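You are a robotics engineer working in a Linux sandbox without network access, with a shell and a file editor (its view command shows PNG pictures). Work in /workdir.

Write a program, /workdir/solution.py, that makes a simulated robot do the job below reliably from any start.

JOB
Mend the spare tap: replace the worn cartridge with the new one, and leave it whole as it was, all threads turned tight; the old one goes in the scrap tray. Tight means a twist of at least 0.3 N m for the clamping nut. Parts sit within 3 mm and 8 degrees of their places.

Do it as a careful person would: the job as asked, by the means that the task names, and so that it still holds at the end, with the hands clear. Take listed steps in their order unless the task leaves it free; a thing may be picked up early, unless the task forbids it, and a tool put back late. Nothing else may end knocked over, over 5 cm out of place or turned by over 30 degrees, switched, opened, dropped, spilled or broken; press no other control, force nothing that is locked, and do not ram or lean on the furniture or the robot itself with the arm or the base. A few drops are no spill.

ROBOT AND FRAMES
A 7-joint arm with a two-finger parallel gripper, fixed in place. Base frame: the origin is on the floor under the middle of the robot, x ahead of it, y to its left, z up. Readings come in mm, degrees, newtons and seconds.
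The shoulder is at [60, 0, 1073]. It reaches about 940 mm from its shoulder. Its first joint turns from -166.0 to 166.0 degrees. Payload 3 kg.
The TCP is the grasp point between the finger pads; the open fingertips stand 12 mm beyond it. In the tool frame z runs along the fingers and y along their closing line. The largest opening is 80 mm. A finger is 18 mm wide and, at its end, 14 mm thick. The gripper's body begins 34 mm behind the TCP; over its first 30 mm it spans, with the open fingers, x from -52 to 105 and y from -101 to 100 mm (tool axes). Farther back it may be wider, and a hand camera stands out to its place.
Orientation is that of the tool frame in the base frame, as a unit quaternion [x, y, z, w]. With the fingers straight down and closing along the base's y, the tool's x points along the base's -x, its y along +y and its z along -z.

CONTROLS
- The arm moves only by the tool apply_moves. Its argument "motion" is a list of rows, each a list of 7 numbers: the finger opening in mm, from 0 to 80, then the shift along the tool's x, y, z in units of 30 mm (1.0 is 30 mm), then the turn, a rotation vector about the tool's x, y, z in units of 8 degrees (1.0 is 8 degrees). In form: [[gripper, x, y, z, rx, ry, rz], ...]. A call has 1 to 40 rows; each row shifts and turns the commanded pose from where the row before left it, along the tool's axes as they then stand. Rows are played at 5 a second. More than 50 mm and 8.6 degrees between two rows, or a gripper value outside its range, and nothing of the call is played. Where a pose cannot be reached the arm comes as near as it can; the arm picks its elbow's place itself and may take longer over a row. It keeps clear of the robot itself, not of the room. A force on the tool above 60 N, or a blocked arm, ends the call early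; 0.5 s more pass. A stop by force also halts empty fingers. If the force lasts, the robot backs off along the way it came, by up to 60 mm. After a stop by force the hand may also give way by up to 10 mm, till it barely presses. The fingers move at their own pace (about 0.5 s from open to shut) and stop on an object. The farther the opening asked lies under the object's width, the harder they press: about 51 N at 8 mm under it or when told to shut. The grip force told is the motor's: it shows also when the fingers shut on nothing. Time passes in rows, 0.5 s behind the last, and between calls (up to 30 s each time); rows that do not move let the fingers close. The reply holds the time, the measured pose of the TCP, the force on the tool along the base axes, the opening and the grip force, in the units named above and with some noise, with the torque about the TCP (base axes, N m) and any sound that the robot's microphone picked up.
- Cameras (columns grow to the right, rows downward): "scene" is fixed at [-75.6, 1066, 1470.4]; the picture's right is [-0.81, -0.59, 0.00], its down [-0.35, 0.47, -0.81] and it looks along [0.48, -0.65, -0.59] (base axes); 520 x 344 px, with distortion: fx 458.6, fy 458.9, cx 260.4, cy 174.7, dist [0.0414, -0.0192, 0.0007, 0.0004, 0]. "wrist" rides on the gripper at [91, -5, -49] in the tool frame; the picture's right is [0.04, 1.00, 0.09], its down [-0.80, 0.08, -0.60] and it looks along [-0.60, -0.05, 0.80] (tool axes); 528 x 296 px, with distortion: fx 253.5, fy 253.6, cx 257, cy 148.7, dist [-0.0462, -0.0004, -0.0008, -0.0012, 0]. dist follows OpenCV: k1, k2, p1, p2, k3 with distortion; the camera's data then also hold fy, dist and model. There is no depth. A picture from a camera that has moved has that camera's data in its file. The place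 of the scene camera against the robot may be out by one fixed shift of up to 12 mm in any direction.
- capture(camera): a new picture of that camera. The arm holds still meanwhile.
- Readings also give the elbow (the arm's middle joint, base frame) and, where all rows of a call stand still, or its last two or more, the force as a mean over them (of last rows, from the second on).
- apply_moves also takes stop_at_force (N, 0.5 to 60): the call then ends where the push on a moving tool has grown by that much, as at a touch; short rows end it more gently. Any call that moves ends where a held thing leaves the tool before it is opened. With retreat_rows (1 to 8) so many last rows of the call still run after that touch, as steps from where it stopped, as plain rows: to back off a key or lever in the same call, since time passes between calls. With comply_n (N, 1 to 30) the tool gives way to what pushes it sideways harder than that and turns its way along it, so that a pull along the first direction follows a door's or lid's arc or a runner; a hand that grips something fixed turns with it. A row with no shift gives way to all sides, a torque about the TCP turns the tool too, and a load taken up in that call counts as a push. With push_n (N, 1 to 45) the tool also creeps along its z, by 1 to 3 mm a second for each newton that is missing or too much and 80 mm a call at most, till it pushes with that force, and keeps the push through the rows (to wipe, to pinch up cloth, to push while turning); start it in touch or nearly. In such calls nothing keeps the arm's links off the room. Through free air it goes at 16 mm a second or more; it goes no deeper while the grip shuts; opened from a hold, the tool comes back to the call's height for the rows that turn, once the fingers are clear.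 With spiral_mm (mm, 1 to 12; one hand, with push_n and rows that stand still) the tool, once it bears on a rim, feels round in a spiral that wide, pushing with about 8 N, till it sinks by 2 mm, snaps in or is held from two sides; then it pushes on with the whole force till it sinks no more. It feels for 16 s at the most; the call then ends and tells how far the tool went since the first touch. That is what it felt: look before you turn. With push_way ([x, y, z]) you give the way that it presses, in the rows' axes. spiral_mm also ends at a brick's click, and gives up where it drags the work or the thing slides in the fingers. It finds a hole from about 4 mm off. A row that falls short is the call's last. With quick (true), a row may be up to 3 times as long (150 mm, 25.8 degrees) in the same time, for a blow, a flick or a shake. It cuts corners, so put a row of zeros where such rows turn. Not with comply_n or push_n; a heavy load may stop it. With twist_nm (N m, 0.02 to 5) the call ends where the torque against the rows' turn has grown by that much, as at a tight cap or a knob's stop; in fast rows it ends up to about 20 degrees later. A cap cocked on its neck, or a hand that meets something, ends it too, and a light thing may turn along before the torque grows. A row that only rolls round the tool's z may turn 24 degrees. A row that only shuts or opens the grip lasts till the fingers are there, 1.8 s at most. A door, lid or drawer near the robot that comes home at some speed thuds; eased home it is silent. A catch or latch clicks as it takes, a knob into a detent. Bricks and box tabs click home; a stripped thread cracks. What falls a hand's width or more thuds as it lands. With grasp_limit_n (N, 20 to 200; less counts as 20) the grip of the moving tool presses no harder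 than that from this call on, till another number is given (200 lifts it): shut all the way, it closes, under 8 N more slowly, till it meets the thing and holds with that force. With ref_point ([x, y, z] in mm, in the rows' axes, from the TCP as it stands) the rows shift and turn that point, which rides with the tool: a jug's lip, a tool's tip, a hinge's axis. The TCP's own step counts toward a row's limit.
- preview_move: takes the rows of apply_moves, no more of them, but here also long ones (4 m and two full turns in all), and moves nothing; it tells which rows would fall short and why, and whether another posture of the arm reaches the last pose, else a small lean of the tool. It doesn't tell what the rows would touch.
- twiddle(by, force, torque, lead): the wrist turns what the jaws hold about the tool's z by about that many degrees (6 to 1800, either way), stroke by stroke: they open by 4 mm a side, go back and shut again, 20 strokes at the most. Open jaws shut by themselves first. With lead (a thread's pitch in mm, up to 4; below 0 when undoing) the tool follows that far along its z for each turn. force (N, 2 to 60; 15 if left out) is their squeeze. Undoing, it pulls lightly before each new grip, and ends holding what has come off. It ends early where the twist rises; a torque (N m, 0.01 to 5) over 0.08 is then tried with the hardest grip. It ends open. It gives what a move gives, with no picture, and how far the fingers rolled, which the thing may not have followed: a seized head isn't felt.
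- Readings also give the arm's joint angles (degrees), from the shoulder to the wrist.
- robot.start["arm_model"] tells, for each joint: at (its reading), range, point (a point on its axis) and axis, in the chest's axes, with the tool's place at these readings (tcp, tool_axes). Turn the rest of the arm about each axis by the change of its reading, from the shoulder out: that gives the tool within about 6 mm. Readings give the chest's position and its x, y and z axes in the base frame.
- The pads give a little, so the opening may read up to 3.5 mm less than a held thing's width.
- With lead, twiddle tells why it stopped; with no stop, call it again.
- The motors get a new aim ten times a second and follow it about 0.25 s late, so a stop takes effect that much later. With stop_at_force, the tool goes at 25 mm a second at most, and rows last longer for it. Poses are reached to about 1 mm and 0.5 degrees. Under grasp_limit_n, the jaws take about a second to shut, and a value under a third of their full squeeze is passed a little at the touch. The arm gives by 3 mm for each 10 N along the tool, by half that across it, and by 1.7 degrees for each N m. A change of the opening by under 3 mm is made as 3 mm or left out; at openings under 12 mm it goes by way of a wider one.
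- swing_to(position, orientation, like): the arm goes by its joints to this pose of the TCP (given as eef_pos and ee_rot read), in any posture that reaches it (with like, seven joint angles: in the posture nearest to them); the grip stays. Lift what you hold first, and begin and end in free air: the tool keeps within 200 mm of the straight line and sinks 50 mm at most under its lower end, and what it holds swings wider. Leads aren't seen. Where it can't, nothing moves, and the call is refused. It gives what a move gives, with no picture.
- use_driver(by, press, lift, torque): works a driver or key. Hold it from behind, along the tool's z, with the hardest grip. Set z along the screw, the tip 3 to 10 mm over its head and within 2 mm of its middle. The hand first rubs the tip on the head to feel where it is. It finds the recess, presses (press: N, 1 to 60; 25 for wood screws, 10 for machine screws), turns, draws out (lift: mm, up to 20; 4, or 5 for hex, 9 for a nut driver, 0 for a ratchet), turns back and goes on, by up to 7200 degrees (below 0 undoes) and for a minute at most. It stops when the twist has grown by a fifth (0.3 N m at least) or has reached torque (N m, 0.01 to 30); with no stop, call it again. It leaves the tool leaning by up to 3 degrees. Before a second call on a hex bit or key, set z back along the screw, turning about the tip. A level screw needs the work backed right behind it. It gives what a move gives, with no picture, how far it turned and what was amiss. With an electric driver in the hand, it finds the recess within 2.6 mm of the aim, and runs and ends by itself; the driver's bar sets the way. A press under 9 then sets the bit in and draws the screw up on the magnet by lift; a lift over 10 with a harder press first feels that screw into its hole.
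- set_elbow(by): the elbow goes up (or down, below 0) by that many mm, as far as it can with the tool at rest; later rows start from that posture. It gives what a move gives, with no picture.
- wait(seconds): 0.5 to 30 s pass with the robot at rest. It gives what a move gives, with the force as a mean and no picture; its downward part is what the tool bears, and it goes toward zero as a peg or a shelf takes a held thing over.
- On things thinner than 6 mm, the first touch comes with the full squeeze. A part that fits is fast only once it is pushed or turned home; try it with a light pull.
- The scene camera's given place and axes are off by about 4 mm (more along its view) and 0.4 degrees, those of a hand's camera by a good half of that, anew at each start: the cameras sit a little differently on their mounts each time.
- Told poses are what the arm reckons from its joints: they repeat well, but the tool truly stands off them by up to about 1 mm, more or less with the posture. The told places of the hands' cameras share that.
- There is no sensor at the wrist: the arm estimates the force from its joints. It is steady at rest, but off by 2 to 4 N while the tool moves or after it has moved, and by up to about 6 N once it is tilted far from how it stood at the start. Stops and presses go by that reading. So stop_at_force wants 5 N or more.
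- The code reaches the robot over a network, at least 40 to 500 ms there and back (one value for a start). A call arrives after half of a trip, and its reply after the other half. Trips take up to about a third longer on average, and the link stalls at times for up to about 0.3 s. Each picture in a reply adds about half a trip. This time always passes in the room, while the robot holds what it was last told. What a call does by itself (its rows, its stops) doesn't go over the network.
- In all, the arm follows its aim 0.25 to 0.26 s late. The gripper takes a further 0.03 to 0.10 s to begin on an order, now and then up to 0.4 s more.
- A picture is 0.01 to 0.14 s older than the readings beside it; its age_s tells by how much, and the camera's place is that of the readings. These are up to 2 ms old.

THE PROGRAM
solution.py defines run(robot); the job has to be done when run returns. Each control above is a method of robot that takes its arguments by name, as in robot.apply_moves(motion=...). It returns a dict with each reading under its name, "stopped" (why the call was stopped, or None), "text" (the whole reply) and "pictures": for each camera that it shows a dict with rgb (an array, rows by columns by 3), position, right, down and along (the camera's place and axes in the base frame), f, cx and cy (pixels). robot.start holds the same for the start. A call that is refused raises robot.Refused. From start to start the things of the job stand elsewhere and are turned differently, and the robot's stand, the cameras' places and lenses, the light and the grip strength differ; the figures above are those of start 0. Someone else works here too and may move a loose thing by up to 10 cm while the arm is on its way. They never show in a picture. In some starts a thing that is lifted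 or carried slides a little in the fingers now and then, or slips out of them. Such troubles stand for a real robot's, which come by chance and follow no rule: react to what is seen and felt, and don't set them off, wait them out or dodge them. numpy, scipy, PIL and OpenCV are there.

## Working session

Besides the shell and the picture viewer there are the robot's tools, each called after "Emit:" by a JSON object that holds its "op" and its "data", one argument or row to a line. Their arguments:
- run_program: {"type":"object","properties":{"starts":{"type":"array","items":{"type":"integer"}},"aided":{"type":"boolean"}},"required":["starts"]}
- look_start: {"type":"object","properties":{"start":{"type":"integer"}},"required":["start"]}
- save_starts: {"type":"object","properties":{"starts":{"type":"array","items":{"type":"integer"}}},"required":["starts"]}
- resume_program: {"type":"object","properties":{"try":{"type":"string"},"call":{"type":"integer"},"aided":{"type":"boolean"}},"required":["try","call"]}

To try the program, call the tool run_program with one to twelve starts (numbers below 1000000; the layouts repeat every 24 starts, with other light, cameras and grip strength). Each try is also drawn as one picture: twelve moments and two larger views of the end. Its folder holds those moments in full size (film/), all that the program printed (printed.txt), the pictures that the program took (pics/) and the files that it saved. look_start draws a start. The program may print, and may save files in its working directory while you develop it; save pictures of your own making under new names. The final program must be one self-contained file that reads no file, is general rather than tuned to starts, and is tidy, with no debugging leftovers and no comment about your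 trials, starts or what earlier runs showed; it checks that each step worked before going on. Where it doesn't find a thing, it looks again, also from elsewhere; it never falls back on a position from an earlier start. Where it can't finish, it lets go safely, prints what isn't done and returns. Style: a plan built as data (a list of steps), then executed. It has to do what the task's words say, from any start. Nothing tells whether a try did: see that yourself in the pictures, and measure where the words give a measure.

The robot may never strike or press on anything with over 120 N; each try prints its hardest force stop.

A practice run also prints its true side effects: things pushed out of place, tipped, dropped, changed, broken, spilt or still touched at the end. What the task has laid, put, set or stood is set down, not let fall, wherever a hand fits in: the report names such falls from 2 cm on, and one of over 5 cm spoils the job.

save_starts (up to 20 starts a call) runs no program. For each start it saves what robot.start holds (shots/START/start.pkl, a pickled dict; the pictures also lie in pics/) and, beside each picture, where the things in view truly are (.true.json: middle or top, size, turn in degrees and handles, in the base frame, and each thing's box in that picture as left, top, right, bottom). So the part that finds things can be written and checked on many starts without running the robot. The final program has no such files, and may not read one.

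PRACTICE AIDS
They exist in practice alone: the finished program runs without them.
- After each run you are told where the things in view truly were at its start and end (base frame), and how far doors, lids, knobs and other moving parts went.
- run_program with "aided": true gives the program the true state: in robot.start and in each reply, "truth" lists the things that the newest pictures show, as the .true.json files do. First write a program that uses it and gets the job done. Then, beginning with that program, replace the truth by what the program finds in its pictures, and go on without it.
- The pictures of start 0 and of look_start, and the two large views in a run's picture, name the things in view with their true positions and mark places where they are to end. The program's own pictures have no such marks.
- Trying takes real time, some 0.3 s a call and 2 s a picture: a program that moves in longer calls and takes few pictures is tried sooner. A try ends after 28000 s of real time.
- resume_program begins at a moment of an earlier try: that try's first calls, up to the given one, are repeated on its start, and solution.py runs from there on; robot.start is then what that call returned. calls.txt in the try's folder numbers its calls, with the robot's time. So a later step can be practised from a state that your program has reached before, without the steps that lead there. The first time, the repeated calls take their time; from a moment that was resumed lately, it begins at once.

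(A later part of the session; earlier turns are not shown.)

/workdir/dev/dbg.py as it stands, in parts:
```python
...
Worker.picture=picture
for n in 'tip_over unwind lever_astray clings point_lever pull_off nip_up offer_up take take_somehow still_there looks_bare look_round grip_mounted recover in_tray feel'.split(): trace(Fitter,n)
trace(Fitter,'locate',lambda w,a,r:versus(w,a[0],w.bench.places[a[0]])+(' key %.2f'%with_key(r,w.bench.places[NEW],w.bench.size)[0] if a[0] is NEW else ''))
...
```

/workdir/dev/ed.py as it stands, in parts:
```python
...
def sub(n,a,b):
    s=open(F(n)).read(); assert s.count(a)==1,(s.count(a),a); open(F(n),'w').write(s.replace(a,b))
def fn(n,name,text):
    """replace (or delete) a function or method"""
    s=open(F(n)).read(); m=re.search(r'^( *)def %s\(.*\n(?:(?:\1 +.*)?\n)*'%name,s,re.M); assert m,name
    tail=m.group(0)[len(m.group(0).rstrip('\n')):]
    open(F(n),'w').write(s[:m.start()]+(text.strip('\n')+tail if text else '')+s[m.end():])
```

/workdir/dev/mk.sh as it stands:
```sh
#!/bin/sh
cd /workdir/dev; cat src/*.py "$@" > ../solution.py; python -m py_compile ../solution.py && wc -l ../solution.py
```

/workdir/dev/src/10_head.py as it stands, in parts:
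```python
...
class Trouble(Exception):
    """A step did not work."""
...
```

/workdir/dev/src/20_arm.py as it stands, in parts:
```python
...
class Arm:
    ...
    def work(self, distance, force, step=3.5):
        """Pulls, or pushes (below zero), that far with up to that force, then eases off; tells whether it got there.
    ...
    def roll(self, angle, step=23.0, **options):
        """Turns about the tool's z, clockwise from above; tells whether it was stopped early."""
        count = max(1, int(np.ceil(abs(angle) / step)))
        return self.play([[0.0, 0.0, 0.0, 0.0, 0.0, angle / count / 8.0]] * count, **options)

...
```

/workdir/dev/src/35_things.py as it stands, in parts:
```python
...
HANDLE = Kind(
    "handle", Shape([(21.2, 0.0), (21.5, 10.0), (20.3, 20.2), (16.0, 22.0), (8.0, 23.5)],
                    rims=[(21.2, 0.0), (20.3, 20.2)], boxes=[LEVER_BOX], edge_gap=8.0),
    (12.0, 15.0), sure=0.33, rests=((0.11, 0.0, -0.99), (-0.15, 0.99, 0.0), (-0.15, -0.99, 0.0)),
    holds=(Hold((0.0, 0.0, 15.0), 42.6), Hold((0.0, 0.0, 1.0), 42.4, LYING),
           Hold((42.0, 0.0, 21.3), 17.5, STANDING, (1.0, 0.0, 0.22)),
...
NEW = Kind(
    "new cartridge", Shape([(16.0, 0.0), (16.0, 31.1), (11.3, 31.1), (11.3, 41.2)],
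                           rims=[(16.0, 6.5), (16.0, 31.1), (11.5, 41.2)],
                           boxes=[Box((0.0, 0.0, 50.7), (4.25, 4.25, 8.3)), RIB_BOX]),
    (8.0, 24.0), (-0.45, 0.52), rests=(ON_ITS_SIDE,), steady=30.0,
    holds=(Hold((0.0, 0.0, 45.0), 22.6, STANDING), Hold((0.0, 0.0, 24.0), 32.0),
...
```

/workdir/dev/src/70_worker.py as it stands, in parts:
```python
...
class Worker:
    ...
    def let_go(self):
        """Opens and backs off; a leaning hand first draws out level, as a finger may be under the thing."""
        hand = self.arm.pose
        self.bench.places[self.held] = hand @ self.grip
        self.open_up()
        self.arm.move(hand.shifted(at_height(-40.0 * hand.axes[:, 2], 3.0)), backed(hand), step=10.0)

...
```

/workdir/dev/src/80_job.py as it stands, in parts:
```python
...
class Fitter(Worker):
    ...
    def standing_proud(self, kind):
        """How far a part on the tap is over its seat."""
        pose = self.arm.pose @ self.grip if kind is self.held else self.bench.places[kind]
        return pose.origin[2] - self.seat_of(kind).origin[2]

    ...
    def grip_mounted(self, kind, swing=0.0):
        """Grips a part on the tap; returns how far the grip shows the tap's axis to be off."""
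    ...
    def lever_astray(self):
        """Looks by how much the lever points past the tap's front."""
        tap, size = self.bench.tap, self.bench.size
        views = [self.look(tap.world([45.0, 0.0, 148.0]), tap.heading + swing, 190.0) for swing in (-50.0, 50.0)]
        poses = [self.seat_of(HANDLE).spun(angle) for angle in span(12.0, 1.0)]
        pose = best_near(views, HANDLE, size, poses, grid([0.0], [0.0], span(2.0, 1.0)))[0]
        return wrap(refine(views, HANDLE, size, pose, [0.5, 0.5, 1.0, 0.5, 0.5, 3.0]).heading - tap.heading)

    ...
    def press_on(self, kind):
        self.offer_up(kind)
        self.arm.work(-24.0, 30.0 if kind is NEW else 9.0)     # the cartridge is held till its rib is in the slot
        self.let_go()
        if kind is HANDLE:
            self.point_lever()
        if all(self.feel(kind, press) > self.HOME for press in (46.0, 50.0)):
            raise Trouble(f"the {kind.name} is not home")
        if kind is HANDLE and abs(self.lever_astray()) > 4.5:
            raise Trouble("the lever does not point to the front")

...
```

```bash
cd /workdir/dev; cat ed.py rs.py | cut -c1-200; cat > p_.py <<'E'
from ed import *
fn(80,'point_lever','''
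    def push_down(self, kind):
        """Pushes the held part down the tap and lets go; the cartridge is held till its rib is in the slot."""
        self.arm.work(-24.0, 30.0 if kind is NEW else 9.0)
        if self.standing_proud(kind) > kind.snug:
            raise Trouble(f"the {kind.name} does not go on")
        self.let_go()

    def point_lever(self):
        """Turns the lever to the tap's front; the handle has play on the stem once it is drawn out of its catch."""
        for _ in range(3):
            astray = self.lever_astray()
            if abs(astray) < 2.0:
                break
            self.grip_mounted(HANDLE, 180.0)
            self.arm.work(2.5, 50.0, 2.0)
            self.arm.roll(astray, 0.5, twist_nm=0.4)
            self.push_down(HANDLE)
''')
sub(80,'''        self.arm.work(-24.0, 30.0 if kind is NEW else 9.0)     # the cartridge is held till its rib is in the slot
        self.let_go()
''','''        self.push_down(kind)
''')
sub(80,'abs(self.lever_astray()) > 4.5','abs(self.lever_astray()) > 3.5')
E
python p_.py; python rs.py 046_start48208 9 9; ./mk.sh dbg.py rs_.py; grep -n "snug" src/35_things.py
```

```text
import re,glob
def F(n): return glob.glob(f'/workdir/dev/src/{n}_*.py')[0] if isinstance(n,int) else '/workdir/dev/'+n
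def sub(n,a,b):
    s=open(F(n)).read(); assert s.count(a)==1,(s.count(a),a); open(F(n),'w').write(s.replace(a,b))
def fn(n,name,text):
    """replace (or delete) a function or method"""
    s=open(F(n)).read(); m=re.search(r'^( *)def %s\(.*\n(?:(?:\1 +.*)?\n)*'%name,s,re.M); assert m,name
    tail=m.group(0)[len(m.group(0).rstrip('\n')):]
    open(F(n),'w').write(s[:m.start()]+(text.strip('\n')+tail if text else '')+s[m.end():])
import sys,zlib,base64,re
run,n=sys.argv[1],int(sys.argv[2]); b=open(f'/workdir/runs/{run}/step{n}.state','rb').read()
open('/workdir/dev/rs_.py','w').write('import zlib,base64\nRESUME=zlib.decompress(base64.b64decode(%r)); LAST=%s\n'%(base64.b64encode(zlib.compress(b)).decode(),sys.argv[3] if len(sys.argv)>3 else 99)
print(re.search(r'==== STEP %d .*'%n,open(f'/workdir/runs/{run}/log.txt').read()).group(0))
==== STEP 9 press the handle on call 306
1627 ../solution.py
28:    snug: float = 0.0       # how near to its seat it slides without force, at the least
59:    top=(0.0, 24.0), entry=14.5, snug=10.0)
66:    top=(26.0, 24.9), entry=41.5, snug=8.0)
72:    top=(29.0, 13.4), entry=38.0, snug=9.0)
80:    top=(0.0, 59.5), entry=29.5, snug=23.0)
```

Emit:
{"op": "resume_program", "data": {
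  "try": "046_start48208",
  "call": 306,
  "aided": true
}}

```text
start 48208: the program ran to its end; ended at 787 s after 77 calls; force stops 0; side effects: none; picture: runs/047_start48208/film.png
truly, at the start (base frame, mm): new cartridge middle [453.0, 522.0, 775.0], turned -118.0 degrees; dome cover middle [600.0, 446.0, 854.0], turned -100.0 degrees; mixer handle middle [565.0, 452.0, 887.0], turned -100.0 degrees; scrap tray top [444.0, 259.0, 749.0], turned -137.0 degrees
truly, at the end (base frame, mm): dome cover middle [600.0, 446.0, 854.0], turned -99.0 degrees; mixer handle middle [565.0, 451.0, 887.0], turned -99.0 degrees; worn cartridge middle [443.0, 260.0, 779.0], turned -100.0 degrees; scrap tray top [445.0, 259.0, 749.0], turned -137.0 degrees; spare tap leaflet middle [755.0, 362.0, 878.0], turned -98.0 degrees; scrap tray middle [445.0, 259.0, 755.0], turned -137.0 degrees
truly, parts that move: green mailer left inner wall turns from 90 (shut) to 0 (open) degrees: 0 at the start, 0 to 0 on the way, 0 at the end; green mailer left wall top turns from 90 (shut) to 0 (open) degrees: 0 at the start, 0 to 0 on the way, 0 at the end; green mailer left outer wall turns from 90 (shut) to 0 (open) degrees: 0 at the start, 0 to 0 on the way, 0 at the end; green mailer left front ear turns from 90 (shut) to 0 (open) degrees: -0 at the start, -0 to -0 on the way, -0 at the end; green mailer left back ear turns from 90 (shut) to 0 (open) degrees: 0 at the start, 0 to 0 on the way, 0 at the end; green mailer left lid wing turns from 90 (shut) to 0 (open) degrees: 0 at the start, 0 to 0 on the way, 0 at the end; green mailer back wall turns from 90 (shut) to 0 (open) degrees: -0 at the start, -0 to -0 on the way, -0 at the end; green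 mailer front wall turns from 90 (shut) to 0 (open) degrees: 0 at the start, 0 to 0 on the way, 0 at the end
the tap is mended
```

```bash
cd /workdir; awk '/> point_lever/,/> feel/' runs/047_start48208/log.txt | cut -c1-170; tail -3 runs/047_start48208/log.txt; cd dev; python rs.py 046_start48000 9 9; ./mk.sh dbg.py rs_.py
```

```text
> point_lever
> lever_astray
    #340 moti=40 t719 [555.3, 463.6, 1012.0] h135 q-133 j-0 l0 F [0, 0, 0] Tz -0.24 w 79.8 0
    #341 moti=1 t720 [555.4, 463.5, 1011.7] h135 q-133 j-0 l0 F [0, 0, -1] Tz -0.24 w 79.8 0
    #343 moti=14 t723 [545.4, 452.5, 1012.7] h220 q-51 j12 l0 F [0, 0, -1] Tz -0.03 w 79.8 0
< lever_astray  4.32  cpu0
> grip_mounted handle 180.00
    #345 moti=24 t729 [601.6, 445.8, 929.4] h-10 q75 j27 l0 F [-2, 0, 0] Tz -0.03 w 58.9 0
    #346 moti=10 stop=12.0 t732 [600.5, 444.9, 884.4] h-10 q74 j26 l0 F [-2, 1, 1] Tz -0.05 w 58.9 0
    #347 moti=3 t734 [600.8, 445.6, 884.3] h-10 q74 j25 l0 F [1, 3, 1] Tz -0.05 w 41.3 56
< grip_mounted  [ 0.1  0.9 -0. ]  cpu0
    #348 moti=1 t734 [600.8, 445.6, 884.3] h-10 q74 j25 l0 F [2, 5, -2] Tz -0.04 w 41.3 56
    #349 moti=1 t735 [600.8, 445.6, 884.3] h-10 q74 j25 l0 F [1, 4, -5] Tz -0.05 w 41.3 56
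    #350 moti=1 t736 [600.8, 445.6, 884.3] h-10 q74 j26 l0 F [2, 6, -9] Tz -0.06 w 41.3 56
    #351 moti=1 t737 [600.9, 445.3, 891.8] h-10 q74 j26 l0 F [1, 0, 0] Tz -0.09 w 41.3 56 heard: pop
    #352 moti=3 t738 [601.0, 445.2, 891.7] h-10 q74 j26 l0 F [0, 2, 0] Tz -0.1 w 41.3 56
    #353 moti=9 twis=0.4 t741 [601.0, 445.0, 891.4] h-14 q70 j25 l0 F [2, 1, -1] Tz -0.03 w 41.3 56
    #354 moti=1 t742 [600.9, 445.1, 890.1] h-14 q70 j25 l0 F [0, 2, 2] Tz -0.03 w 41.3 56
    #355 moti=1 t742 [600.8, 445.2, 885.4] h-14 q70 j25 l0 F [-1, 2, 2] Tz -0.08 w 41.3 55
    #356 moti=1 t743 [600.7, 445.2, 885.3] h-14 q70 j25 l0 F [-1, 2, 7] Tz -0.07 w 41.3 56
    #357 moti=1 t744 [600.8, 445.6, 884.1] h-14 q70 j25 l0 F [-2, 1, 12] Tz -0.1 w 41.3 56 heard: snap
    #358 moti=3 t745 [600.8, 445.6, 884.1] h-14 q70 j25 l0 F [2, 5, 0] Tz -0.09 w 41.3 56
  proud -0.2
    #359 moti=3 t747 [600.8, 445.6, 884.1] h-14 q70 j25 l0 F [-2, -1, 1] Tz -0.12 w 57.3 0
    #360 moti=8 t750 [599.9, 445.3, 949.4] h-14 q71 j27 l0 F [-1, 0, 0] Tz -0.21 w 57.3 0
> lever_astray
    #361 moti=34 t757 [556.0, 463.7, 1012.1] h135 q-132 j-2 l0 F [0, 1, 0] Tz -0.11 w 80.0 0
    #363 moti=14 t761 [545.8, 453.1, 1012.1] h220 q-51 j11 l0 F [-1, 1, 0] Tz 0.04 w 80.0 0
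< lever_astray  0.64  cpu0
> feel handle 46.00
< lever_astray  0.22  cpu0
PRINT the tap is mended
CPU 9.565786439
==== STEP 9 press the handle on call 319
1627 ../solution.py
```

Emit:
{"op": "resume_program", "data": {
  "try": "046_start48000",
  "call": 319,
  "aided": true
}}

```text
start 48000: the program ran to its end; ended at 782 s after 77 calls; force stops 0; side effects: none; picture: runs/048_start48000/film.png
truly, at the start (base frame, mm): new cartridge middle [334.0, 485.0, 766.0], turned -143.0 degrees; dome cover middle [472.0, 559.0, 842.0], turned -86.0 degrees; mixer handle middle [438.0, 557.0, 873.0], turned -86.0 degrees; scrap tray top [502.0, 383.0, 741.0], turned -84.0 degrees; scrap tray middle [502.0, 383.0, 748.0], turned -84.0 degrees; green mailer left inner wall middle [351.0, 175.0, 739.0], turned to 0.0 degrees (shut 90.0, open 0.0); green mailer left wall top middle [358.0, 142.0, 739.0], turned to 0.0 degrees (shut 90.0, open 0.0); dish soap bar middle [547.0, 211.0, 748.0], turned -35.0 degrees; green mailer left outer wall middle [366.0, 108.0, 739.0], turned to 0.0 degrees (shut 90.0, open 0.0); green mailer left back ear middle [457.0, 121.0, 739.0], turned to 0.0 degrees (shut 90.0, open 0.0)
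truly, at the end (base frame, mm): dome cover middle [472.0, 559.0, 842.0], turned -85.0 degrees; mixer handle middle [438.0, 556.0, 873.0], turned -85.0 degrees; worn cartridge middle [501.0, 383.0, 770.0], turned -86.0 degrees; scrap tray top [504.0, 384.0, 741.0], turned -84.0 degrees; spare tap leaflet middle [666.0, 531.0, 870.0], turned -82.0 degrees; scrap tray middle [504.0, 384.0, 748.0], turned -84.0 degrees; dish soap bar middle [547.0, 211.0, 748.0], turned -35.0 degrees
truly, parts that move: green mailer left inner wall turns from 90 (shut) to 0 (open) degrees: 0 at the start, 0 to 0 on the way, 0 at the end; green mailer left wall top turns from 90 (shut) to 0 (open) degrees: 0 at the start, 0 to 0 on the way, 0 at the end; green mailer left outer wall turns from 90 (shut) to 0 (open) degrees: 0 at the start, 0 to 0 on the way, 0 at the end; green mailer left back ear turns from 90 (shut) to 0 (open) degrees: 0 at the start, 0 to 0 on the way, 0 at the end; green mailer left front ear turns from 90 (shut) to 0 (open) degrees: -0 at the start, -0 to -0 on the way, -0 at the end; green mailer left lid wing turns from 90 (shut) to 0 (open) degrees: 0 at the start, 0 to 0 on the way, 0 at the end; green mailer back wall turns from 90 (shut) to 0 (open) degrees: -0 at the start, -0 to -0 on the way, -0 at the end; green mailer lid turns from 90 (shut) to 0 (open) degrees: -0 at the start, -0 to -0 on the way, -0 at the end
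the tap is mended
```

```bash
cd /workdir/dev; ./mk.sh; cp ../solution.py clean_049.py; cd ..; python -c "import solution"; python -m pyflakes solution.py 2>&1 | head; awk 'length>120' solution.py | wc -l; grep -nE "open\(|truth|pickle|TODO|debug" solution.py; ls shots | tr '\n' ' '; echo; ls runs | sed 's/.*start//' | sort -nu | tr '\n' ' '
```

```text
1519 ../solution.py
python3.13: No module named pyflakes
0
0 1 10 11 12 13 14 15 16 17 18 19 2 20 21 22 23 3 4 5 6 7 8 9 
0 1 2 3 4 5 6 7 8 9 10 11 12 13 14 15 16 17 18 19 20 21 22 23 101 202 303 404 1008 1033 1058 1083 1108 1134 1159 1184 1209 1235 24012 24037 24062 24088 24113 24138 24163 24189 24214 24239 48000 48026 48052 48078 48103 48129 48155 48181 48208 48233 
```

Emit:
{"op": "run_program", "data": {
  "starts": [25,51,77,104,130,156,182,207,234,259,284,309]
}}

```text
start 25: the program ran to its end; ended at 808 s after 402 calls; force stops 0; side effects: none; picture: runs/049_start25/film.png
truly, at the start (base frame, mm): new cartridge middle [277.0, 573.0, 763.0], turned -103.0 degrees; dome cover middle [433.0, 630.0, 843.0], turned -77.0 degrees; mixer handle middle [398.0, 623.0, 876.0], turned -77.0 degrees; scrap tray top [446.0, 450.0, 737.0], turned -23.0 degrees; green mailer front wall middle [346.0, 70.0, 735.0], turned to 0.0 degrees (shut 90.0, open 0.0); green mailer middle [435.0, 95.0, 735.0], turned -74.0 degrees; green mailer right front ear middle [381.0, -53.0, 735.0], turned to -0.0 degrees (shut 90.0, open 0.0); green mailer right outer wall middle [472.0, -35.0, 735.0], turned to 0.0 degrees (shut 90.0, open 0.0)
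truly, at the end (base frame, mm): dome cover middle [433.0, 630.0, 843.0], turned -79.0 degrees; mixer handle middle [398.0, 622.0, 876.0], turned -76.0 degrees; worn cartridge middle [445.0, 451.0, 767.0], turned -77.0 degrees; scrap tray top [446.0, 450.0, 737.0], turned -23.0 degrees; spare tap leaflet middle [643.0, 637.0, 866.0], turned -66.0 degrees; scrap tray middle [446.0, 450.0, 744.0], turned -23.0 degrees; dish soap bar middle [588.0, 364.0, 769.0], turned -68.0 degrees; green mailer left inner wall middle [380.0, 291.0, 735.0], turned to 0.0 degrees (shut 90.0, open 0.0)
truly, parts that move: green mailer front wall turns from 90 (shut) to 0 (open) degrees: 0 at the start, 0 to 0 on the way, 0 at the end; green mailer right front ear turns from 90 (shut) to 0 (open) degrees: -0 at the start, -0 to -0 on the way, -0 at the end; green mailer right outer wall turns from 90 (shut) to 0 (open) degrees: 0 at the start, 0 to 0 on the way, 0 at the end; green mailer left inner wall turns from 90 (shut) to 0 (open) degrees: 0 at the start, 0 to 0 on the way, 0 at the end; green mailer left wall top turns from 90 (shut) to 0 (open) degrees: 0 at the start, 0 to 0 on the way, 0 at the end; green mailer left outer wall turns from 90 (shut) to 0 (open) degrees: 0 at the start, 0 to 0 on the way, 0 at the end; green mailer left back ear turns from 90 (shut) to 0 (open) degrees: 0 at the start, 0 to 0 on the way, 0 at the end; green mailer left front ear turns from 90 (shut) to 0 (open) degrees: -0 at the start, -0 to -0 on the way, -0 at the end
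the nut bore a twist of 0.65 N m
the tap is mended

start 51: the program ran to its end; ended at 898 s after 413 calls; force stops 0; side effects: none; picture: runs/049_start51/film.png
truly, at the start (base frame, mm): new cartridge middle [116.0, 499.0, 770.0], turned 103.0 degrees; dome cover middle [216.0, 667.0, 850.0], turned -60.0 degrees; mixer handle middle [186.0, 649.0, 883.0], turned -60.0 degrees; scrap tray top [207.0, 420.0, 744.0], turned 100.0 degrees; dish soap bar middle [439.0, 454.0, 751.0], turned 35.0 degrees; scrap tray middle [207.0, 420.0, 750.0], turned 100.0 degrees; spare tap leaflet middle [377.0, 722.0, 873.0], turned -61.0 degrees; green mailer left inner wall middle [409.0, 341.0, 741.0], turned to 0.0 degrees (shut 90.0, open 0.0); green mailer left wall top middle [409.0, 307.0, 741.0], turned to 0.0 degrees (shut 90.0, open 0.0); green mailer left front ear middle [318.0, 263.0, 741.0], turned to -0.0 degrees (shut 90.0, open 0.0); green mailer left outer wall middle [410.0, 272.0, 741.0], turned to 0.0 degrees (shut 90.0, open 0.0)
truly, at the end (base frame, mm): dome cover middle [216.0, 667.0, 850.0], turned -58.0 degrees; mixer handle middle [186.0, 648.0, 883.0], turned -58.0 degrees; worn cartridge middle [207.0, 420.0, 774.0], turned -51.0 degrees; scrap tray top [208.0, 422.0, 744.0], turned 100.0 degrees; spare tap leaflet middle [377.0, 722.0, 873.0], turned -61.0 degrees; scrap tray middle [208.0, 422.0, 750.0], turned 100.0 degrees; dish soap bar middle [439.0, 454.0, 751.0], turned 35.0 degrees
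truly, parts that move: green mailer left inner wall turns from 90 (shut) to 0 (open) degrees: 0 at the start, 0 to 0 on the way, 0 at the end; green mailer left wall top turns from 90 (shut) to 0 (open) degrees: 0 at the start, 0 to 0 on the way, 0 at the end; green mailer left front ear turns from 90 (shut) to 0 (open) degrees: -0 at the start, -0 to -0 on the way, -0 at the end; green mailer left outer wall turns from 90 (shut) to 0 (open) degrees: 0 at the start, 0 to 0 on the way, 0 at the end; green mailer front wall turns from 90 (shut) to 0 (open) degrees: 0 at the start, 0 to 0 on the way, 0 at the end; green mailer left back ear turns from 90 (shut) to 0 (open) degrees: 0 at the start, 0 to 0 on the way, 0 at the end; green mailer back wall turns from 90 (shut) to 0 (open) degrees: -0 at the start, -0 to -0 on the way, -0 at the end
the nut bore a twist of 0.60 N m
the tap is mended

start 77: the program ran to its end; ended at 794 s after 407 calls; force stops 0; side effects: none; picture: runs/049_start77/film.png
truly, at the start (base frame, mm): new cartridge middle [323.0, 229.0, 774.0], turned -102.0 degrees; dome cover middle [499.0, 374.0, 853.0], turned -88.0 degrees; mixer handle middle [464.0, 373.0, 886.0], turned -88.0 degrees; scrap tray top [506.0, 174.0, 748.0], turned -66.0 degrees; green mailer left wall top middle [471.0, -27.0, 746.0], turned to 0.0 degrees (shut 90.0, open 0.0); green mailer left inner wall middle [484.0, 5.0, 746.0], turned to 0.0 degrees (shut 90.0, open 0.0); green mailer left outer wall middle [457.0, -59.0, 746.0], turned to 0.0 degrees (shut 90.0, open 0.0); green mailer left front ear middle [370.0, -30.0, 746.0], turned to -0.0 degrees (shut 90.0, open 0.0); green mailer left back ear middle [539.0, -101.0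, 746.0], turned to 0.0 degrees (shut 90.0, open 0.0); green mailer middle [405.0, -183.0, 746.0], turned -113.0 degrees; dish soap bar middle [601.0, 110.0, 755.0], turned 50.0 degrees
truly, at the end (base frame, mm): dome cover middle [499.0, 374.0, 853.0], turned -89.0 degrees; mixer handle middle [464.0, 373.0, 886.0], turned -87.0 degrees; worn cartridge middle [505.0, 175.0, 778.0], turned -88.0 degrees; scrap tray top [506.0, 174.0, 748.0], turned -66.0 degrees; spare tap leaflet middle [739.0, 365.0, 877.0], turned -85.0 degrees; scrap tray middle [506.0, 174.0, 754.0], turned -66.0 degrees; dish soap bar middle [601.0, 110.0, 755.0], turned 50.0 degrees
truly, parts that move: green mailer left wall top turns from 90 (shut) to 0 (open) degrees: 0 at the start, 0 to 0 on the way, 0 at the end; green mailer left inner wall turns from 90 (shut) to 0 (open) degrees: 0 at the start, 0 to 0 on the way, 0 at the end; green mailer left outer wall turns from 90 (shut) to 0 (open) degrees: 0 at the start, 0 to 0 on the way, 0 at the end; green mailer left front ear turns from 90 (shut) to 0 (open) degrees: -0 at the start, -0 to -0 on the way, -0 at the end; green mailer left back ear turns from 90 (shut) to 0 (open) degrees: 0 at the start, 0 to 0 on the way, 0 at the end; green mailer front wall turns from 90 (shut) to 0 (open) degrees: 0 at the start, 0 to 0 on the way, 0 at the end; green mailer left lid wing turns from 90 (shut) to 0 (open) degrees: 0 at the start, 0 to 0 on the way, 0 at the end
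the nut bore a twist of 0.66 N m
the tap is mended

start 104: the program ran to its end; ended at 932 s after 391 calls; force stops 0; side effects: none; picture: runs/049_start104/film.png
truly, at the start (base frame, mm): new cartridge middle [188.0, 468.0, 768.0], turned 100.0 degrees; dome cover middle [232.0, 651.0, 848.0], turned -55.0 degrees; mixer handle middle [203.0, 631.0, 881.0], turned -55.0 degrees; scrap tray top [282.0, 393.0, 742.0], turned 77.0 degrees
truly, at the end (base frame, mm): 
truly, parts that move: green mailer left inner wall turns from 90 (shut) to 0 (open) degrees: 0 at the start, 0 to 0 on the way, 0 at the end
the nut bore a twist of 0.63 N m
the tap is mended

start 130: the program ran to its end; ended at 894 s after 425 calls; force stops 0; side effects: none; picture: runs/049_start130/film.png
truly, at the start (base frame, mm): new cartridge middle [557.0, 205.0, 771.0], turned 47.0 degrees; dome cover middle [619.0, 122.0, 851.0], turned -78.0 degrees; mixer handle middle [584.0, 115.0, 883.0], turned -78.0 degrees; scrap tray top [487.0, 39.0, 745.0], turned 172.0 degrees
truly, at the end (base frame, mm): dome cover middle [619.0, 122.0, 851.0], turned -77.0 degrees; mixer handle middle [585.0, 114.0, 883.0], turned -76.0 degrees; worn cartridge middle [486.0, 40.0, 775.0], turned -77.0 degrees; scrap tray top [487.0, 39.0, 745.0], turned 172.0 degrees; spare tap leaflet middle [809.0, 114.0, 874.0], turned -87.0 degrees; scrap tray middle [487.0, 39.0, 752.0], turned 172.0 degrees; green mailer left inner wall middle [686.0, -199.0, 743.0], turned to 0.0 degrees (shut 90.0, open 0.0)
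truly, parts that move: green mailer left front ear turns from 90 (shut) to 0 (open) degrees: -0 at the start, -0 to -0 on the way, -0 at the end; green mailer left inner wall turns from 90 (shut) to 0 (open) degrees: 0 at the start, 0 to 0 on the way, 0 at the end; green mailer left wall top turns from 90 (shut) to 0 (open) degrees: 0 at the start, 0 to 0 on the way, 0 at the end; green mailer left outer wall turns from 90 (shut) to 0 (open) degrees: 0 at the start, 0 to 0 on the way, 0 at the end; green mailer front wall turns from 90 (shut) to 0 (open) degrees: 0 at the start, 0 to 0 on the way, 0 at the end; green mailer left back ear turns from 90 (shut) to 0 (open) degrees: 0 at the start, 0 to 0 on the way, 0 at the end; green mailer back wall turns from 90 (shut) to 0 (open) degrees: -0 at the start, -0 to -0 on the way, -0 at the end; green mailer left lid wing turns from 90 (shut) to 0 (open) degrees: 0 at the start, 0 to 0 on the way, 0 at the end
the nut bore a twist of 0.64 N m
the tap is mended

start 156: the program ran to its end; ended at 920 s after 409 calls; force stops 0; side effects: none; picture: runs/049_start156/film.png
truly, at the start (base frame, mm): new cartridge middle [445.0, 252.0, 766.0], turned -106.0 degrees; dome cover middle [517.0, 552.0, 847.0], turned -76.0 degrees; mixer handle middle [482.0, 543.0, 880.0], turned -76.0 degrees; scrap tray top [503.0, 417.0, 742.0], turned 178.0 degrees; scrap tray middle [503.0, 417.0, 749.0], turned 178.0 degrees; green mailer left inner wall middle [493.0, 178.0, 737.0], turned to 0.0 degrees (shut 90.0, open 0.0)
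truly, at the end (base frame, mm): dome cover middle [517.0, 552.0, 847.0], turned -75.0 degrees; mixer handle middle [482.0, 543.0, 880.0], turned -76.0 degrees; worn cartridge middle [505.0, 417.0, 772.0], turned -61.0 degrees; scrap tray top [505.0, 418.0, 742.0], turned 178.0 degrees; spare tap leaflet middle [700.0, 574.0, 868.0], turned -78.0 degrees; scrap tray middle [505.0, 418.0, 749.0], turned 178.0 degrees; dish soap bar middle [688.0, 245.0, 758.0], turned -11.0 degrees
truly, parts that move: green mailer left inner wall turns from 90 (shut) to 0 (open) degrees: 0 at the start, 0 to 0 on the way, 0 at the end; green mailer left wall top turns from 90 (shut) to 0 (open) degrees: 0 at the start, 0 to 0 on the way, 0 at the end; green mailer left outer wall turns from 90 (shut) to 0 (open) degrees: 0 at the start, 0 to 0 on the way, 0 at the end; green mailer left back ear turns from 90 (shut) to 0 (open) degrees: 0 at the start, 0 to 0 on the way, 0 at the end; green mailer left front ear turns from 90 (shut) to 0 (open) degrees: -0 at the start, -0 to -0 on the way, -0 at the end; green mailer left lid wing turns from 90 (shut) to 0 (open) degrees: 0 at the start, 0 to 0 on the way, 0 at the end; green mailer back wall turns from 90 (shut) to 0 (open) degrees: -0 at the start, -0 to -0 on the way, -0 at the end; green mailer lid turns from 90 (shut) to 0 (open) degrees: -0 at the start, -0 to -0 on the way, -0 at the end
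the nut bore a twist of 0.71 N m
the tap is mended

start 182: the program ran to its end; ended at 790 s after 397 calls; force stops 0; side effects: none; picture: runs/049_start182/film.png
truly, at the start (base frame, mm): new cartridge middle [108.0, 415.0, 773.0], turned 5.0 degrees; dome cover middle [59.0, 662.0, 855.0], turned -44.0 degrees; mixer handle middle [34.0, 636.0, 888.0], turned -44.0 degrees; scrap tray top [-3.0, 506.0, 746.0], turned -21.0 degrees; scrap tray middle [-3.0, 506.0, 752.0], turned -21.0 degrees; green mailer left inner wall middle [219.0, 282.0, 744.0], turned to 0.0 degrees (shut 90.0, open 0.0); green mailer left wall top middle [248.0, 265.0, 744.0], turned to 0.0 degrees (shut 90.0, open 0.0)
truly, at the end (base frame, mm): dome cover middle [59.0, 662.0, 855.0], turned -44.0 degrees; mixer handle middle [34.0, 636.0, 888.0], turned -43.0 degrees; worn cartridge middle [-6.0, 501.0, 777.0], turned -44.0 degrees; scrap tray top [-3.0, 507.0, 746.0], turned -21.0 degrees; spare tap leaflet middle [197.0, 800.0, 875.0], turned -36.0 degrees; scrap tray middle [-3.0, 507.0, 752.0], turned -21.0 degrees; dish soap bar middle [316.0, 484.0, 754.0], turned 57.0 degrees
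truly, parts that move: green mailer left inner wall turns from 90 (shut) to 0 (open) degrees: 0 at the start, 0 to 0 on the way, 0 at the end; green mailer left wall top turns from 90 (shut) to 0 (open) degrees: 0 at the start, 0 to 0 on the way, 0 at the end; green mailer left outer wall turns from 90 (shut) to 0 (open) degrees: 0 at the start, 0 to 0 on the way, 0 at the end; green mailer left back ear turns from 90 (shut) to 0 (open) degrees: 0 at the start, 0 to 0 on the way, 0 at the end; green mailer left lid wing turns from 90 (shut) to 0 (open) degrees: 0 at the start, 0 to 0 on the way, 0 at the end; green mailer left front ear turns from 90 (shut) to 0 (open) degrees: -0 at the start, -0 to -0 on the way, -0 at the end; green mailer back wall turns from 90 (shut) to 0 (open) degrees: -0 at the start, -0 to -0 on the way, -0 at the end; green mailer front wall turns from 90 (shut) to 0 (open) degrees: 0 at the start, 0 to 0 on the way, 0 at the end
the nut bore a twist of 0.62 N m
the tap is mended

start 207: the program ran to its end; ended at 785 s after 375 calls; force stops 0; side effects: none; picture: runs/049_start207/film.png
truly, at the start (base frame, mm): new cartridge middle [478.0, 503.0, 767.0], turned 134.0 degrees; dome cover middle [597.0, 452.0, 846.0], turned -93.0 degrees; mixer handle middle [562.0, 454.0, 879.0], turned -93.0 degrees; scrap tray top [460.0, 241.0, 741.0], turned 10.0 degrees; green mailer front wall middle [477.0, -5.0, 738.0], turned to 0.0 degrees (shut 90.0, open 0.0); green mailer left front ear middle [570.0, 81.0, 738.0], turned to -0.0 degrees (shut 90.0, open 0.0); scrap tray middle [460.0, 241.0, 748.0], turned 10.0 degrees; green mailer right front ear middle [384.0, -93.0, 738.0], turned to -0.0 degrees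 (shut 90.0, open 0.0); green mailer middle [540.0, -73.0, 738.0], turned -137.0 degrees; green mailer left outer wall middle [638.0, 19.0, 738.0], turned to 0.0 degrees (shut 90.0, open 0.0); green mailer left wall top middle [664.0, 43.0, 738.0], turned to 0.0 degrees (shut 90.0, open 0.0); green mailer right outer wall middle [442.0, -165.0, 738.0], turned to 0.0 degrees (shut 90.0, open 0.0)
truly, at the end (base frame, mm): dome cover middle [597.0, 452.0, 846.0], turned -94.0 degrees; mixer handle middle [562.0, 453.0, 879.0], turned -93.0 degrees; worn cartridge middle [460.0, 240.0, 771.0], turned -93.0 degrees; scrap tray top [461.0, 241.0, 741.0], turned 10.0 degrees; spare tap leaflet middle [833.0, 417.0, 869.0], turned -97.0 degrees; scrap tray middle [461.0, 241.0, 748.0], turned 10.0 degrees; dish soap bar middle [721.0, 119.0, 759.0], turned -47.0 degrees
truly, parts that move: green mailer front wall turns from 90 (shut) to 0 (open) degrees: 0 at the start, 0 to 0 on the way, 0 at the end; green mailer left front ear turns from 90 (shut) to 0 (open) degrees: -0 at the start, -0 to -0 on the way, -0 at the end; green mailer right front ear turns from 90 (shut) to 0 (open) degrees: -0 at the start, -0 to -0 on the way, -0 at the end; green mailer left outer wall turns from 90 (shut) to 0 (open) degrees: 0 at the start, 0 to 0 on the way, 0 at the end; green mailer left wall top turns from 90 (shut) to 0 (open) degrees: 0 at the start, 0 to 0 on the way, 0 at the end; green mailer right outer wall turns from 90 (shut) to 0 (open) degrees: 0 at the start, 0 to 0 on the way, 0 at the end; green mailer left inner wall turns from 90 (shut) to 0 (open) degrees: 0 at the start, 0 to 0 on the way, 0 at the end; green mailer left back ear turns from 90 (shut) to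 0 (open) degrees: 0 at the start, 0 to 0 on the way, 0 at the end
the nut bore a twist of 0.63 N m
the tap is mended

start 234: the program ran to its end; ended at 901 s after 391 calls; force stops 0; side effects: none; picture: runs/049_start234/film.png
truly, at the start (base frame, mm): new cartridge middle [278.0, 425.0, 766.0], turned 76.0 degrees; dome cover middle [457.0, 528.0, 846.0], turned -76.0 degrees; mixer handle middle [423.0, 520.0, 878.0], turned -76.0 degrees; scrap tray top [493.0, 368.0, 741.0], turned -57.0 degrees; green mailer left front ear middle [418.0, 148.0, 738.0], turned to -0.0 degrees (shut 90.0, open 0.0); green mailer front wall middle [422.0, 21.0, 738.0], turned to 0.0 degrees (shut 90.0, open 0.0); green mailer left outer wall middle [509.0, 160.0, 738.0], turned to 0.0 degrees (shut 90.0, open 0.0); green mailer left wall top middle [508.0, 195.0, 738.0], turned to 0.0 degrees (shut 90.0, open 0.0); green mailer left inner wall middle [507.0, 229.0, 738.0], turned to 0.0 degrees (shut 90.0, open 0.0); green mailer middle [515.0, 25.0, 738.0], turned -88.0 degrees
truly, at the end (base frame, mm): dome cover middle [457.0, 528.0, 846.0], turned -76.0 degrees; mixer handle middle [423.0, 520.0, 878.0], turned -76.0 degrees; worn cartridge middle [492.0, 368.0, 770.0], turned -76.0 degrees; scrap tray top [493.0, 368.0, 741.0], turned -57.0 degrees; spare tap leaflet middle [672.0, 594.0, 869.0], turned -75.0 degrees; scrap tray middle [493.0, 368.0, 748.0], turned -57.0 degrees; dish soap bar middle [621.0, 299.0, 748.0], turned 43.0 degrees; green mailer left inner wall middle [507.0, 229.0, 738.0], turned to 0.0 degrees (shut 90.0, open 0.0); green mailer left wall top middle [508.0, 195.0, 738.0], turned to 0.0 degrees (shut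 90.0, open 0.0)
truly, parts that move: green mailer left front ear turns from 90 (shut) to 0 (open) degrees: -0 at the start, -0 to -0 on the way, -0 at the end; green mailer front wall turns from 90 (shut) to 0 (open) degrees: 0 at the start, 0 to 0 on the way, 0 at the end; green mailer left outer wall turns from 90 (shut) to 0 (open) degrees: 0 at the start, 0 to 0 on the way, 0 at the end; green mailer left wall top turns from 90 (shut) to 0 (open) degrees: 0 at the start, 0 to 0 on the way, 0 at the end; green mailer left inner wall turns from 90 (shut) to 0 (open) degrees: 0 at the start, 0 to 0 on the way, 0 at the end; green mailer left back ear turns from 90 (shut) to 0 (open) degrees: 0 at the start, 0 to 0 on the way, 0 at the end; green mailer left lid wing turns from 90 (shut) to 0 (open) degrees: 0 at the start, 0 to 0 on the way, 0 at the end
the nut bore a twist of 0.65 N m
the tap is mended

start 259: the program ran to its end; ended at 791 s after 375 calls; force stops 0; side effects: none; picture: runs/049_start259/film.png
truly, at the start (base frame, mm): new cartridge middle [461.0, 439.0, 770.0], turned 167.0 degrees; dome cover middle [573.0, 569.0, 848.0], turned -82.0 degrees; mixer handle middle [539.0, 565.0, 880.0], turned -82.0 degrees; scrap tray top [593.0, 379.0, 745.0], turned -69.0 degrees
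truly, at the end (base frame, mm): dome cover middle [573.0, 569.0, 848.0], turned -82.0 degrees; mixer handle middle [539.0, 565.0, 880.0], turned -83.0 degrees; worn cartridge middle [594.0, 376.0, 774.0], turned -82.0 degrees; scrap tray top [595.0, 380.0, 745.0], turned -69.0 degrees; spare tap leaflet middle [824.0, 605.0, 874.0], turned -90.0 degrees; scrap tray middle [595.0, 380.0, 751.0], turned -69.0 degrees; dish soap bar middle [755.0, 297.0, 752.0], turned 60.0 degrees
truly, parts that move: green mailer left inner wall turns from 90 (shut) to 0 (open) degrees: 0 at the start, 0 to 0 on the way, 0 at the end; green mailer left wall top turns from 90 (shut) to 0 (open) degrees: 0 at the start, 0 to 0 on the way, 0 at the end; green mailer left outer wall turns from 90 (shut) to 0 (open) degrees: 0 at the start, 0 to 0 on the way, 0 at the end; green mailer left front ear turns from 90 (shut) to 0 (open) degrees: -0 at the start, -0 to -0 on the way, -0 at the end; green mailer left back ear turns from 90 (shut) to 0 (open) degrees: 0 at the start, 0 to 0 on the way, 0 at the end; green mailer left lid wing turns from 90 (shut) to 0 (open) degrees: 0 at the start, 0 to 0 on the way, 0 at the end; green mailer front wall turns from 90 (shut) to 0 (open) degrees: 0 at the start, 0 to 0 on the way, 0 at the end; green mailer back wall turns from 90 (shut) to 0 (open) degrees: -0 at the start, -0 to -0 on the way, -0 at the end
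the nut bore a twist of 0.60 N m
the tap is mended

start 284: the program ran to its end; ended at 958 s after 397 calls; force stops 0; side effects: none; picture: runs/049_start284/film.png
truly, at the start (base frame, mm): new cartridge middle [225.0, 309.0, 761.0], turned -117.0 degrees; dome cover middle [212.0, 624.0, 842.0], turned -57.0 degrees; mixer handle middle [182.0, 605.0, 875.0], turned -57.0 degrees; scrap tray top [299.0, 460.0, 735.0], turned -70.0 degrees; dish soap bar middle [483.0, 354.0, 767.0], turned -144.0 degrees; green mailer left inner wall middle [375.0, 301.0, 732.0], turned to 0.0 degrees (shut 90.0, open 0.0); green mailer left wall top middle [393.0, 271.0, 732.0], turned to 0.0 degrees (shut 90.0, open 0.0); green mailer left back ear middle [493.0, 281.0, 732.0], turned to 0.0 degrees (shut 90.0, open 0.0); green mailer left outer wall middle [410.0, 241.0, 732.0], turned to 0.0 degrees (shut 90.0, open 0.0); green mailer left lid wing middle [580.0, 317.0, 732.0], turned to 0.0 degrees (shut 90.0, open 0.0); scrap tray middle [299.0, 460.0, 742.0], turned -70.0 degrees; green mailer left front ear middle [335.0, 188.0, 732.0], turned to -0.0 degrees (shut 90.0, open 0.0); green mailer back wall middle [559.0, 171.0, 732.0], turned to -0.0 degrees (shut 90.0, open 0.0); green mailer middle [478.0, 124.0, 732.0], turned -60.0 degrees; green mailer lid middle [638.0, 217.0, 732.0], turned to -0.0 degrees (shut 90.0, open 0.0); green mailer front wall middle [398.0, 78.0, 732.0], turned to 0.0 degrees (shut 90.0, open 0.0)
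truly, at the end (base frame, mm): dome cover middle [212.0, 624.0, 842.0], turned -61.0 degrees; mixer handle middle [182.0, 605.0, 875.0], turned -57.0 degrees; worn cartridge middle [298.0, 459.0, 765.0], turned -57.0 degrees; scrap tray top [299.0, 460.0, 735.0], turned -70.0 degrees; spare tap leaflet middle [370.0, 704.0, 864.0], turned -60.0 degrees; scrap tray middle [299.0, 460.0, 742.0], turned -70.0 degrees
truly, parts that move: green mailer left inner wall turns from 90 (shut) to 0 (open) degrees: 0 at the start, 0 to 0 on the way, 0 at the end; green mailer left wall top turns from 90 (shut) to 0 (open) degrees: 0 at the start, 0 to 0 on the way, 0 at the end; green mailer left back ear turns from 90 (shut) to 0 (open) degrees: 0 at the start, 0 to 0 on the way, 0 at the end; green mailer left outer wall turns from 90 (shut) to 0 (open) degrees: 0 at the start, 0 to 0 on the way, 0 at the end; green mailer left lid wing turns from 90 (shut) to 0 (open) degrees: 0 at the start, 0 to 0 on the way, 0 at the end; green mailer left front ear turns from 90 (shut) to 0 (open) degrees: -0 at the start, -0 to -0 on the way, -0 at the end; green mailer back wall turns from 90 (shut) to 0 (open) degrees: -0 at the start, -0 to -0 on the way, -0 at the end; green mailer lid turns from 90 (shut) to 0 (open) degrees: -0 at the start, -0 to -0 on the way, -0 at the end
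pull the dome off and put it aside: it slipped in the fingers
the nut bore a twist of 0.61 N m
the tap is mended

start 309: the program ran to its end; ended at 1046 s after 544 calls; force stops 0; side effects: none; picture: runs/049_start309/film.png
truly, at the start (base frame, mm): new cartridge middle [414.0, 298.0, 769.0], turned 0.0 degrees; dome cover middle [503.0, 552.0, 850.0], turned -82.0 degrees; mixer handle middle [467.0, 547.0, 883.0], turned -82.0 degrees; scrap tray top [393.0, 433.0, 742.0], turned 109.0 degrees
truly, at the end (base frame, mm): dome cover middle [503.0, 552.0, 850.0], turned -86.0 degrees; mixer handle middle [467.0, 547.0, 883.0], turned -81.0 degrees; spare tap leaflet middle [735.0, 592.0, 871.0], turned -86.0 degrees; scrap tray middle [393.0, 433.0, 749.0], turned 109.0 degrees; dish soap bar middle [595.0, 257.0, 760.0], turned -24.0 degrees; green mailer left inner wall middle [485.0, 234.0, 739.0], turned to 0.0 degrees (shut 90.0, open 0.0)
truly, parts that move: green mailer left inner wall turns from 90 (shut) to 0 (open) degrees: 0 at the start, 0 to 0 on the way, 0 at the end; green mailer left wall top turns from 90 (shut) to 0 (open) degrees: 0 at the start, 0 to 0 on the way, 0 at the end; green mailer left front ear turns from 90 (shut) to 0 (open) degrees: -0 at the start, -0 to -0 on the way, -0 at the end; green mailer left outer wall turns from 90 (shut) to 0 (open) degrees: 0 at the start, 0 to 0 on the way, 0 at the end; green mailer left back ear turns from 90 (shut) to 0 (open) degrees: 0 at the start, 0 to 0 on the way, 0 at the end; green mailer front wall turns from 90 (shut) to 0 (open) degrees: 0 at the start, 0 to 0 on the way, 0 at the end; green mailer left lid wing turns from 90 (shut) to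 0 (open) degrees: 0 at the start, 0 to 0 on the way, 0 at the end; green mailer back wall turns from 90 (shut) to 0 (open) degrees: -0 at the start, -0 to -0 on the way, -0 at the end
press the new cartridge in: the new cartridge is not home
press the new cartridge in: it slipped in the fingers
the nut bore a twist of 0.72 N m
the tap is mended
```

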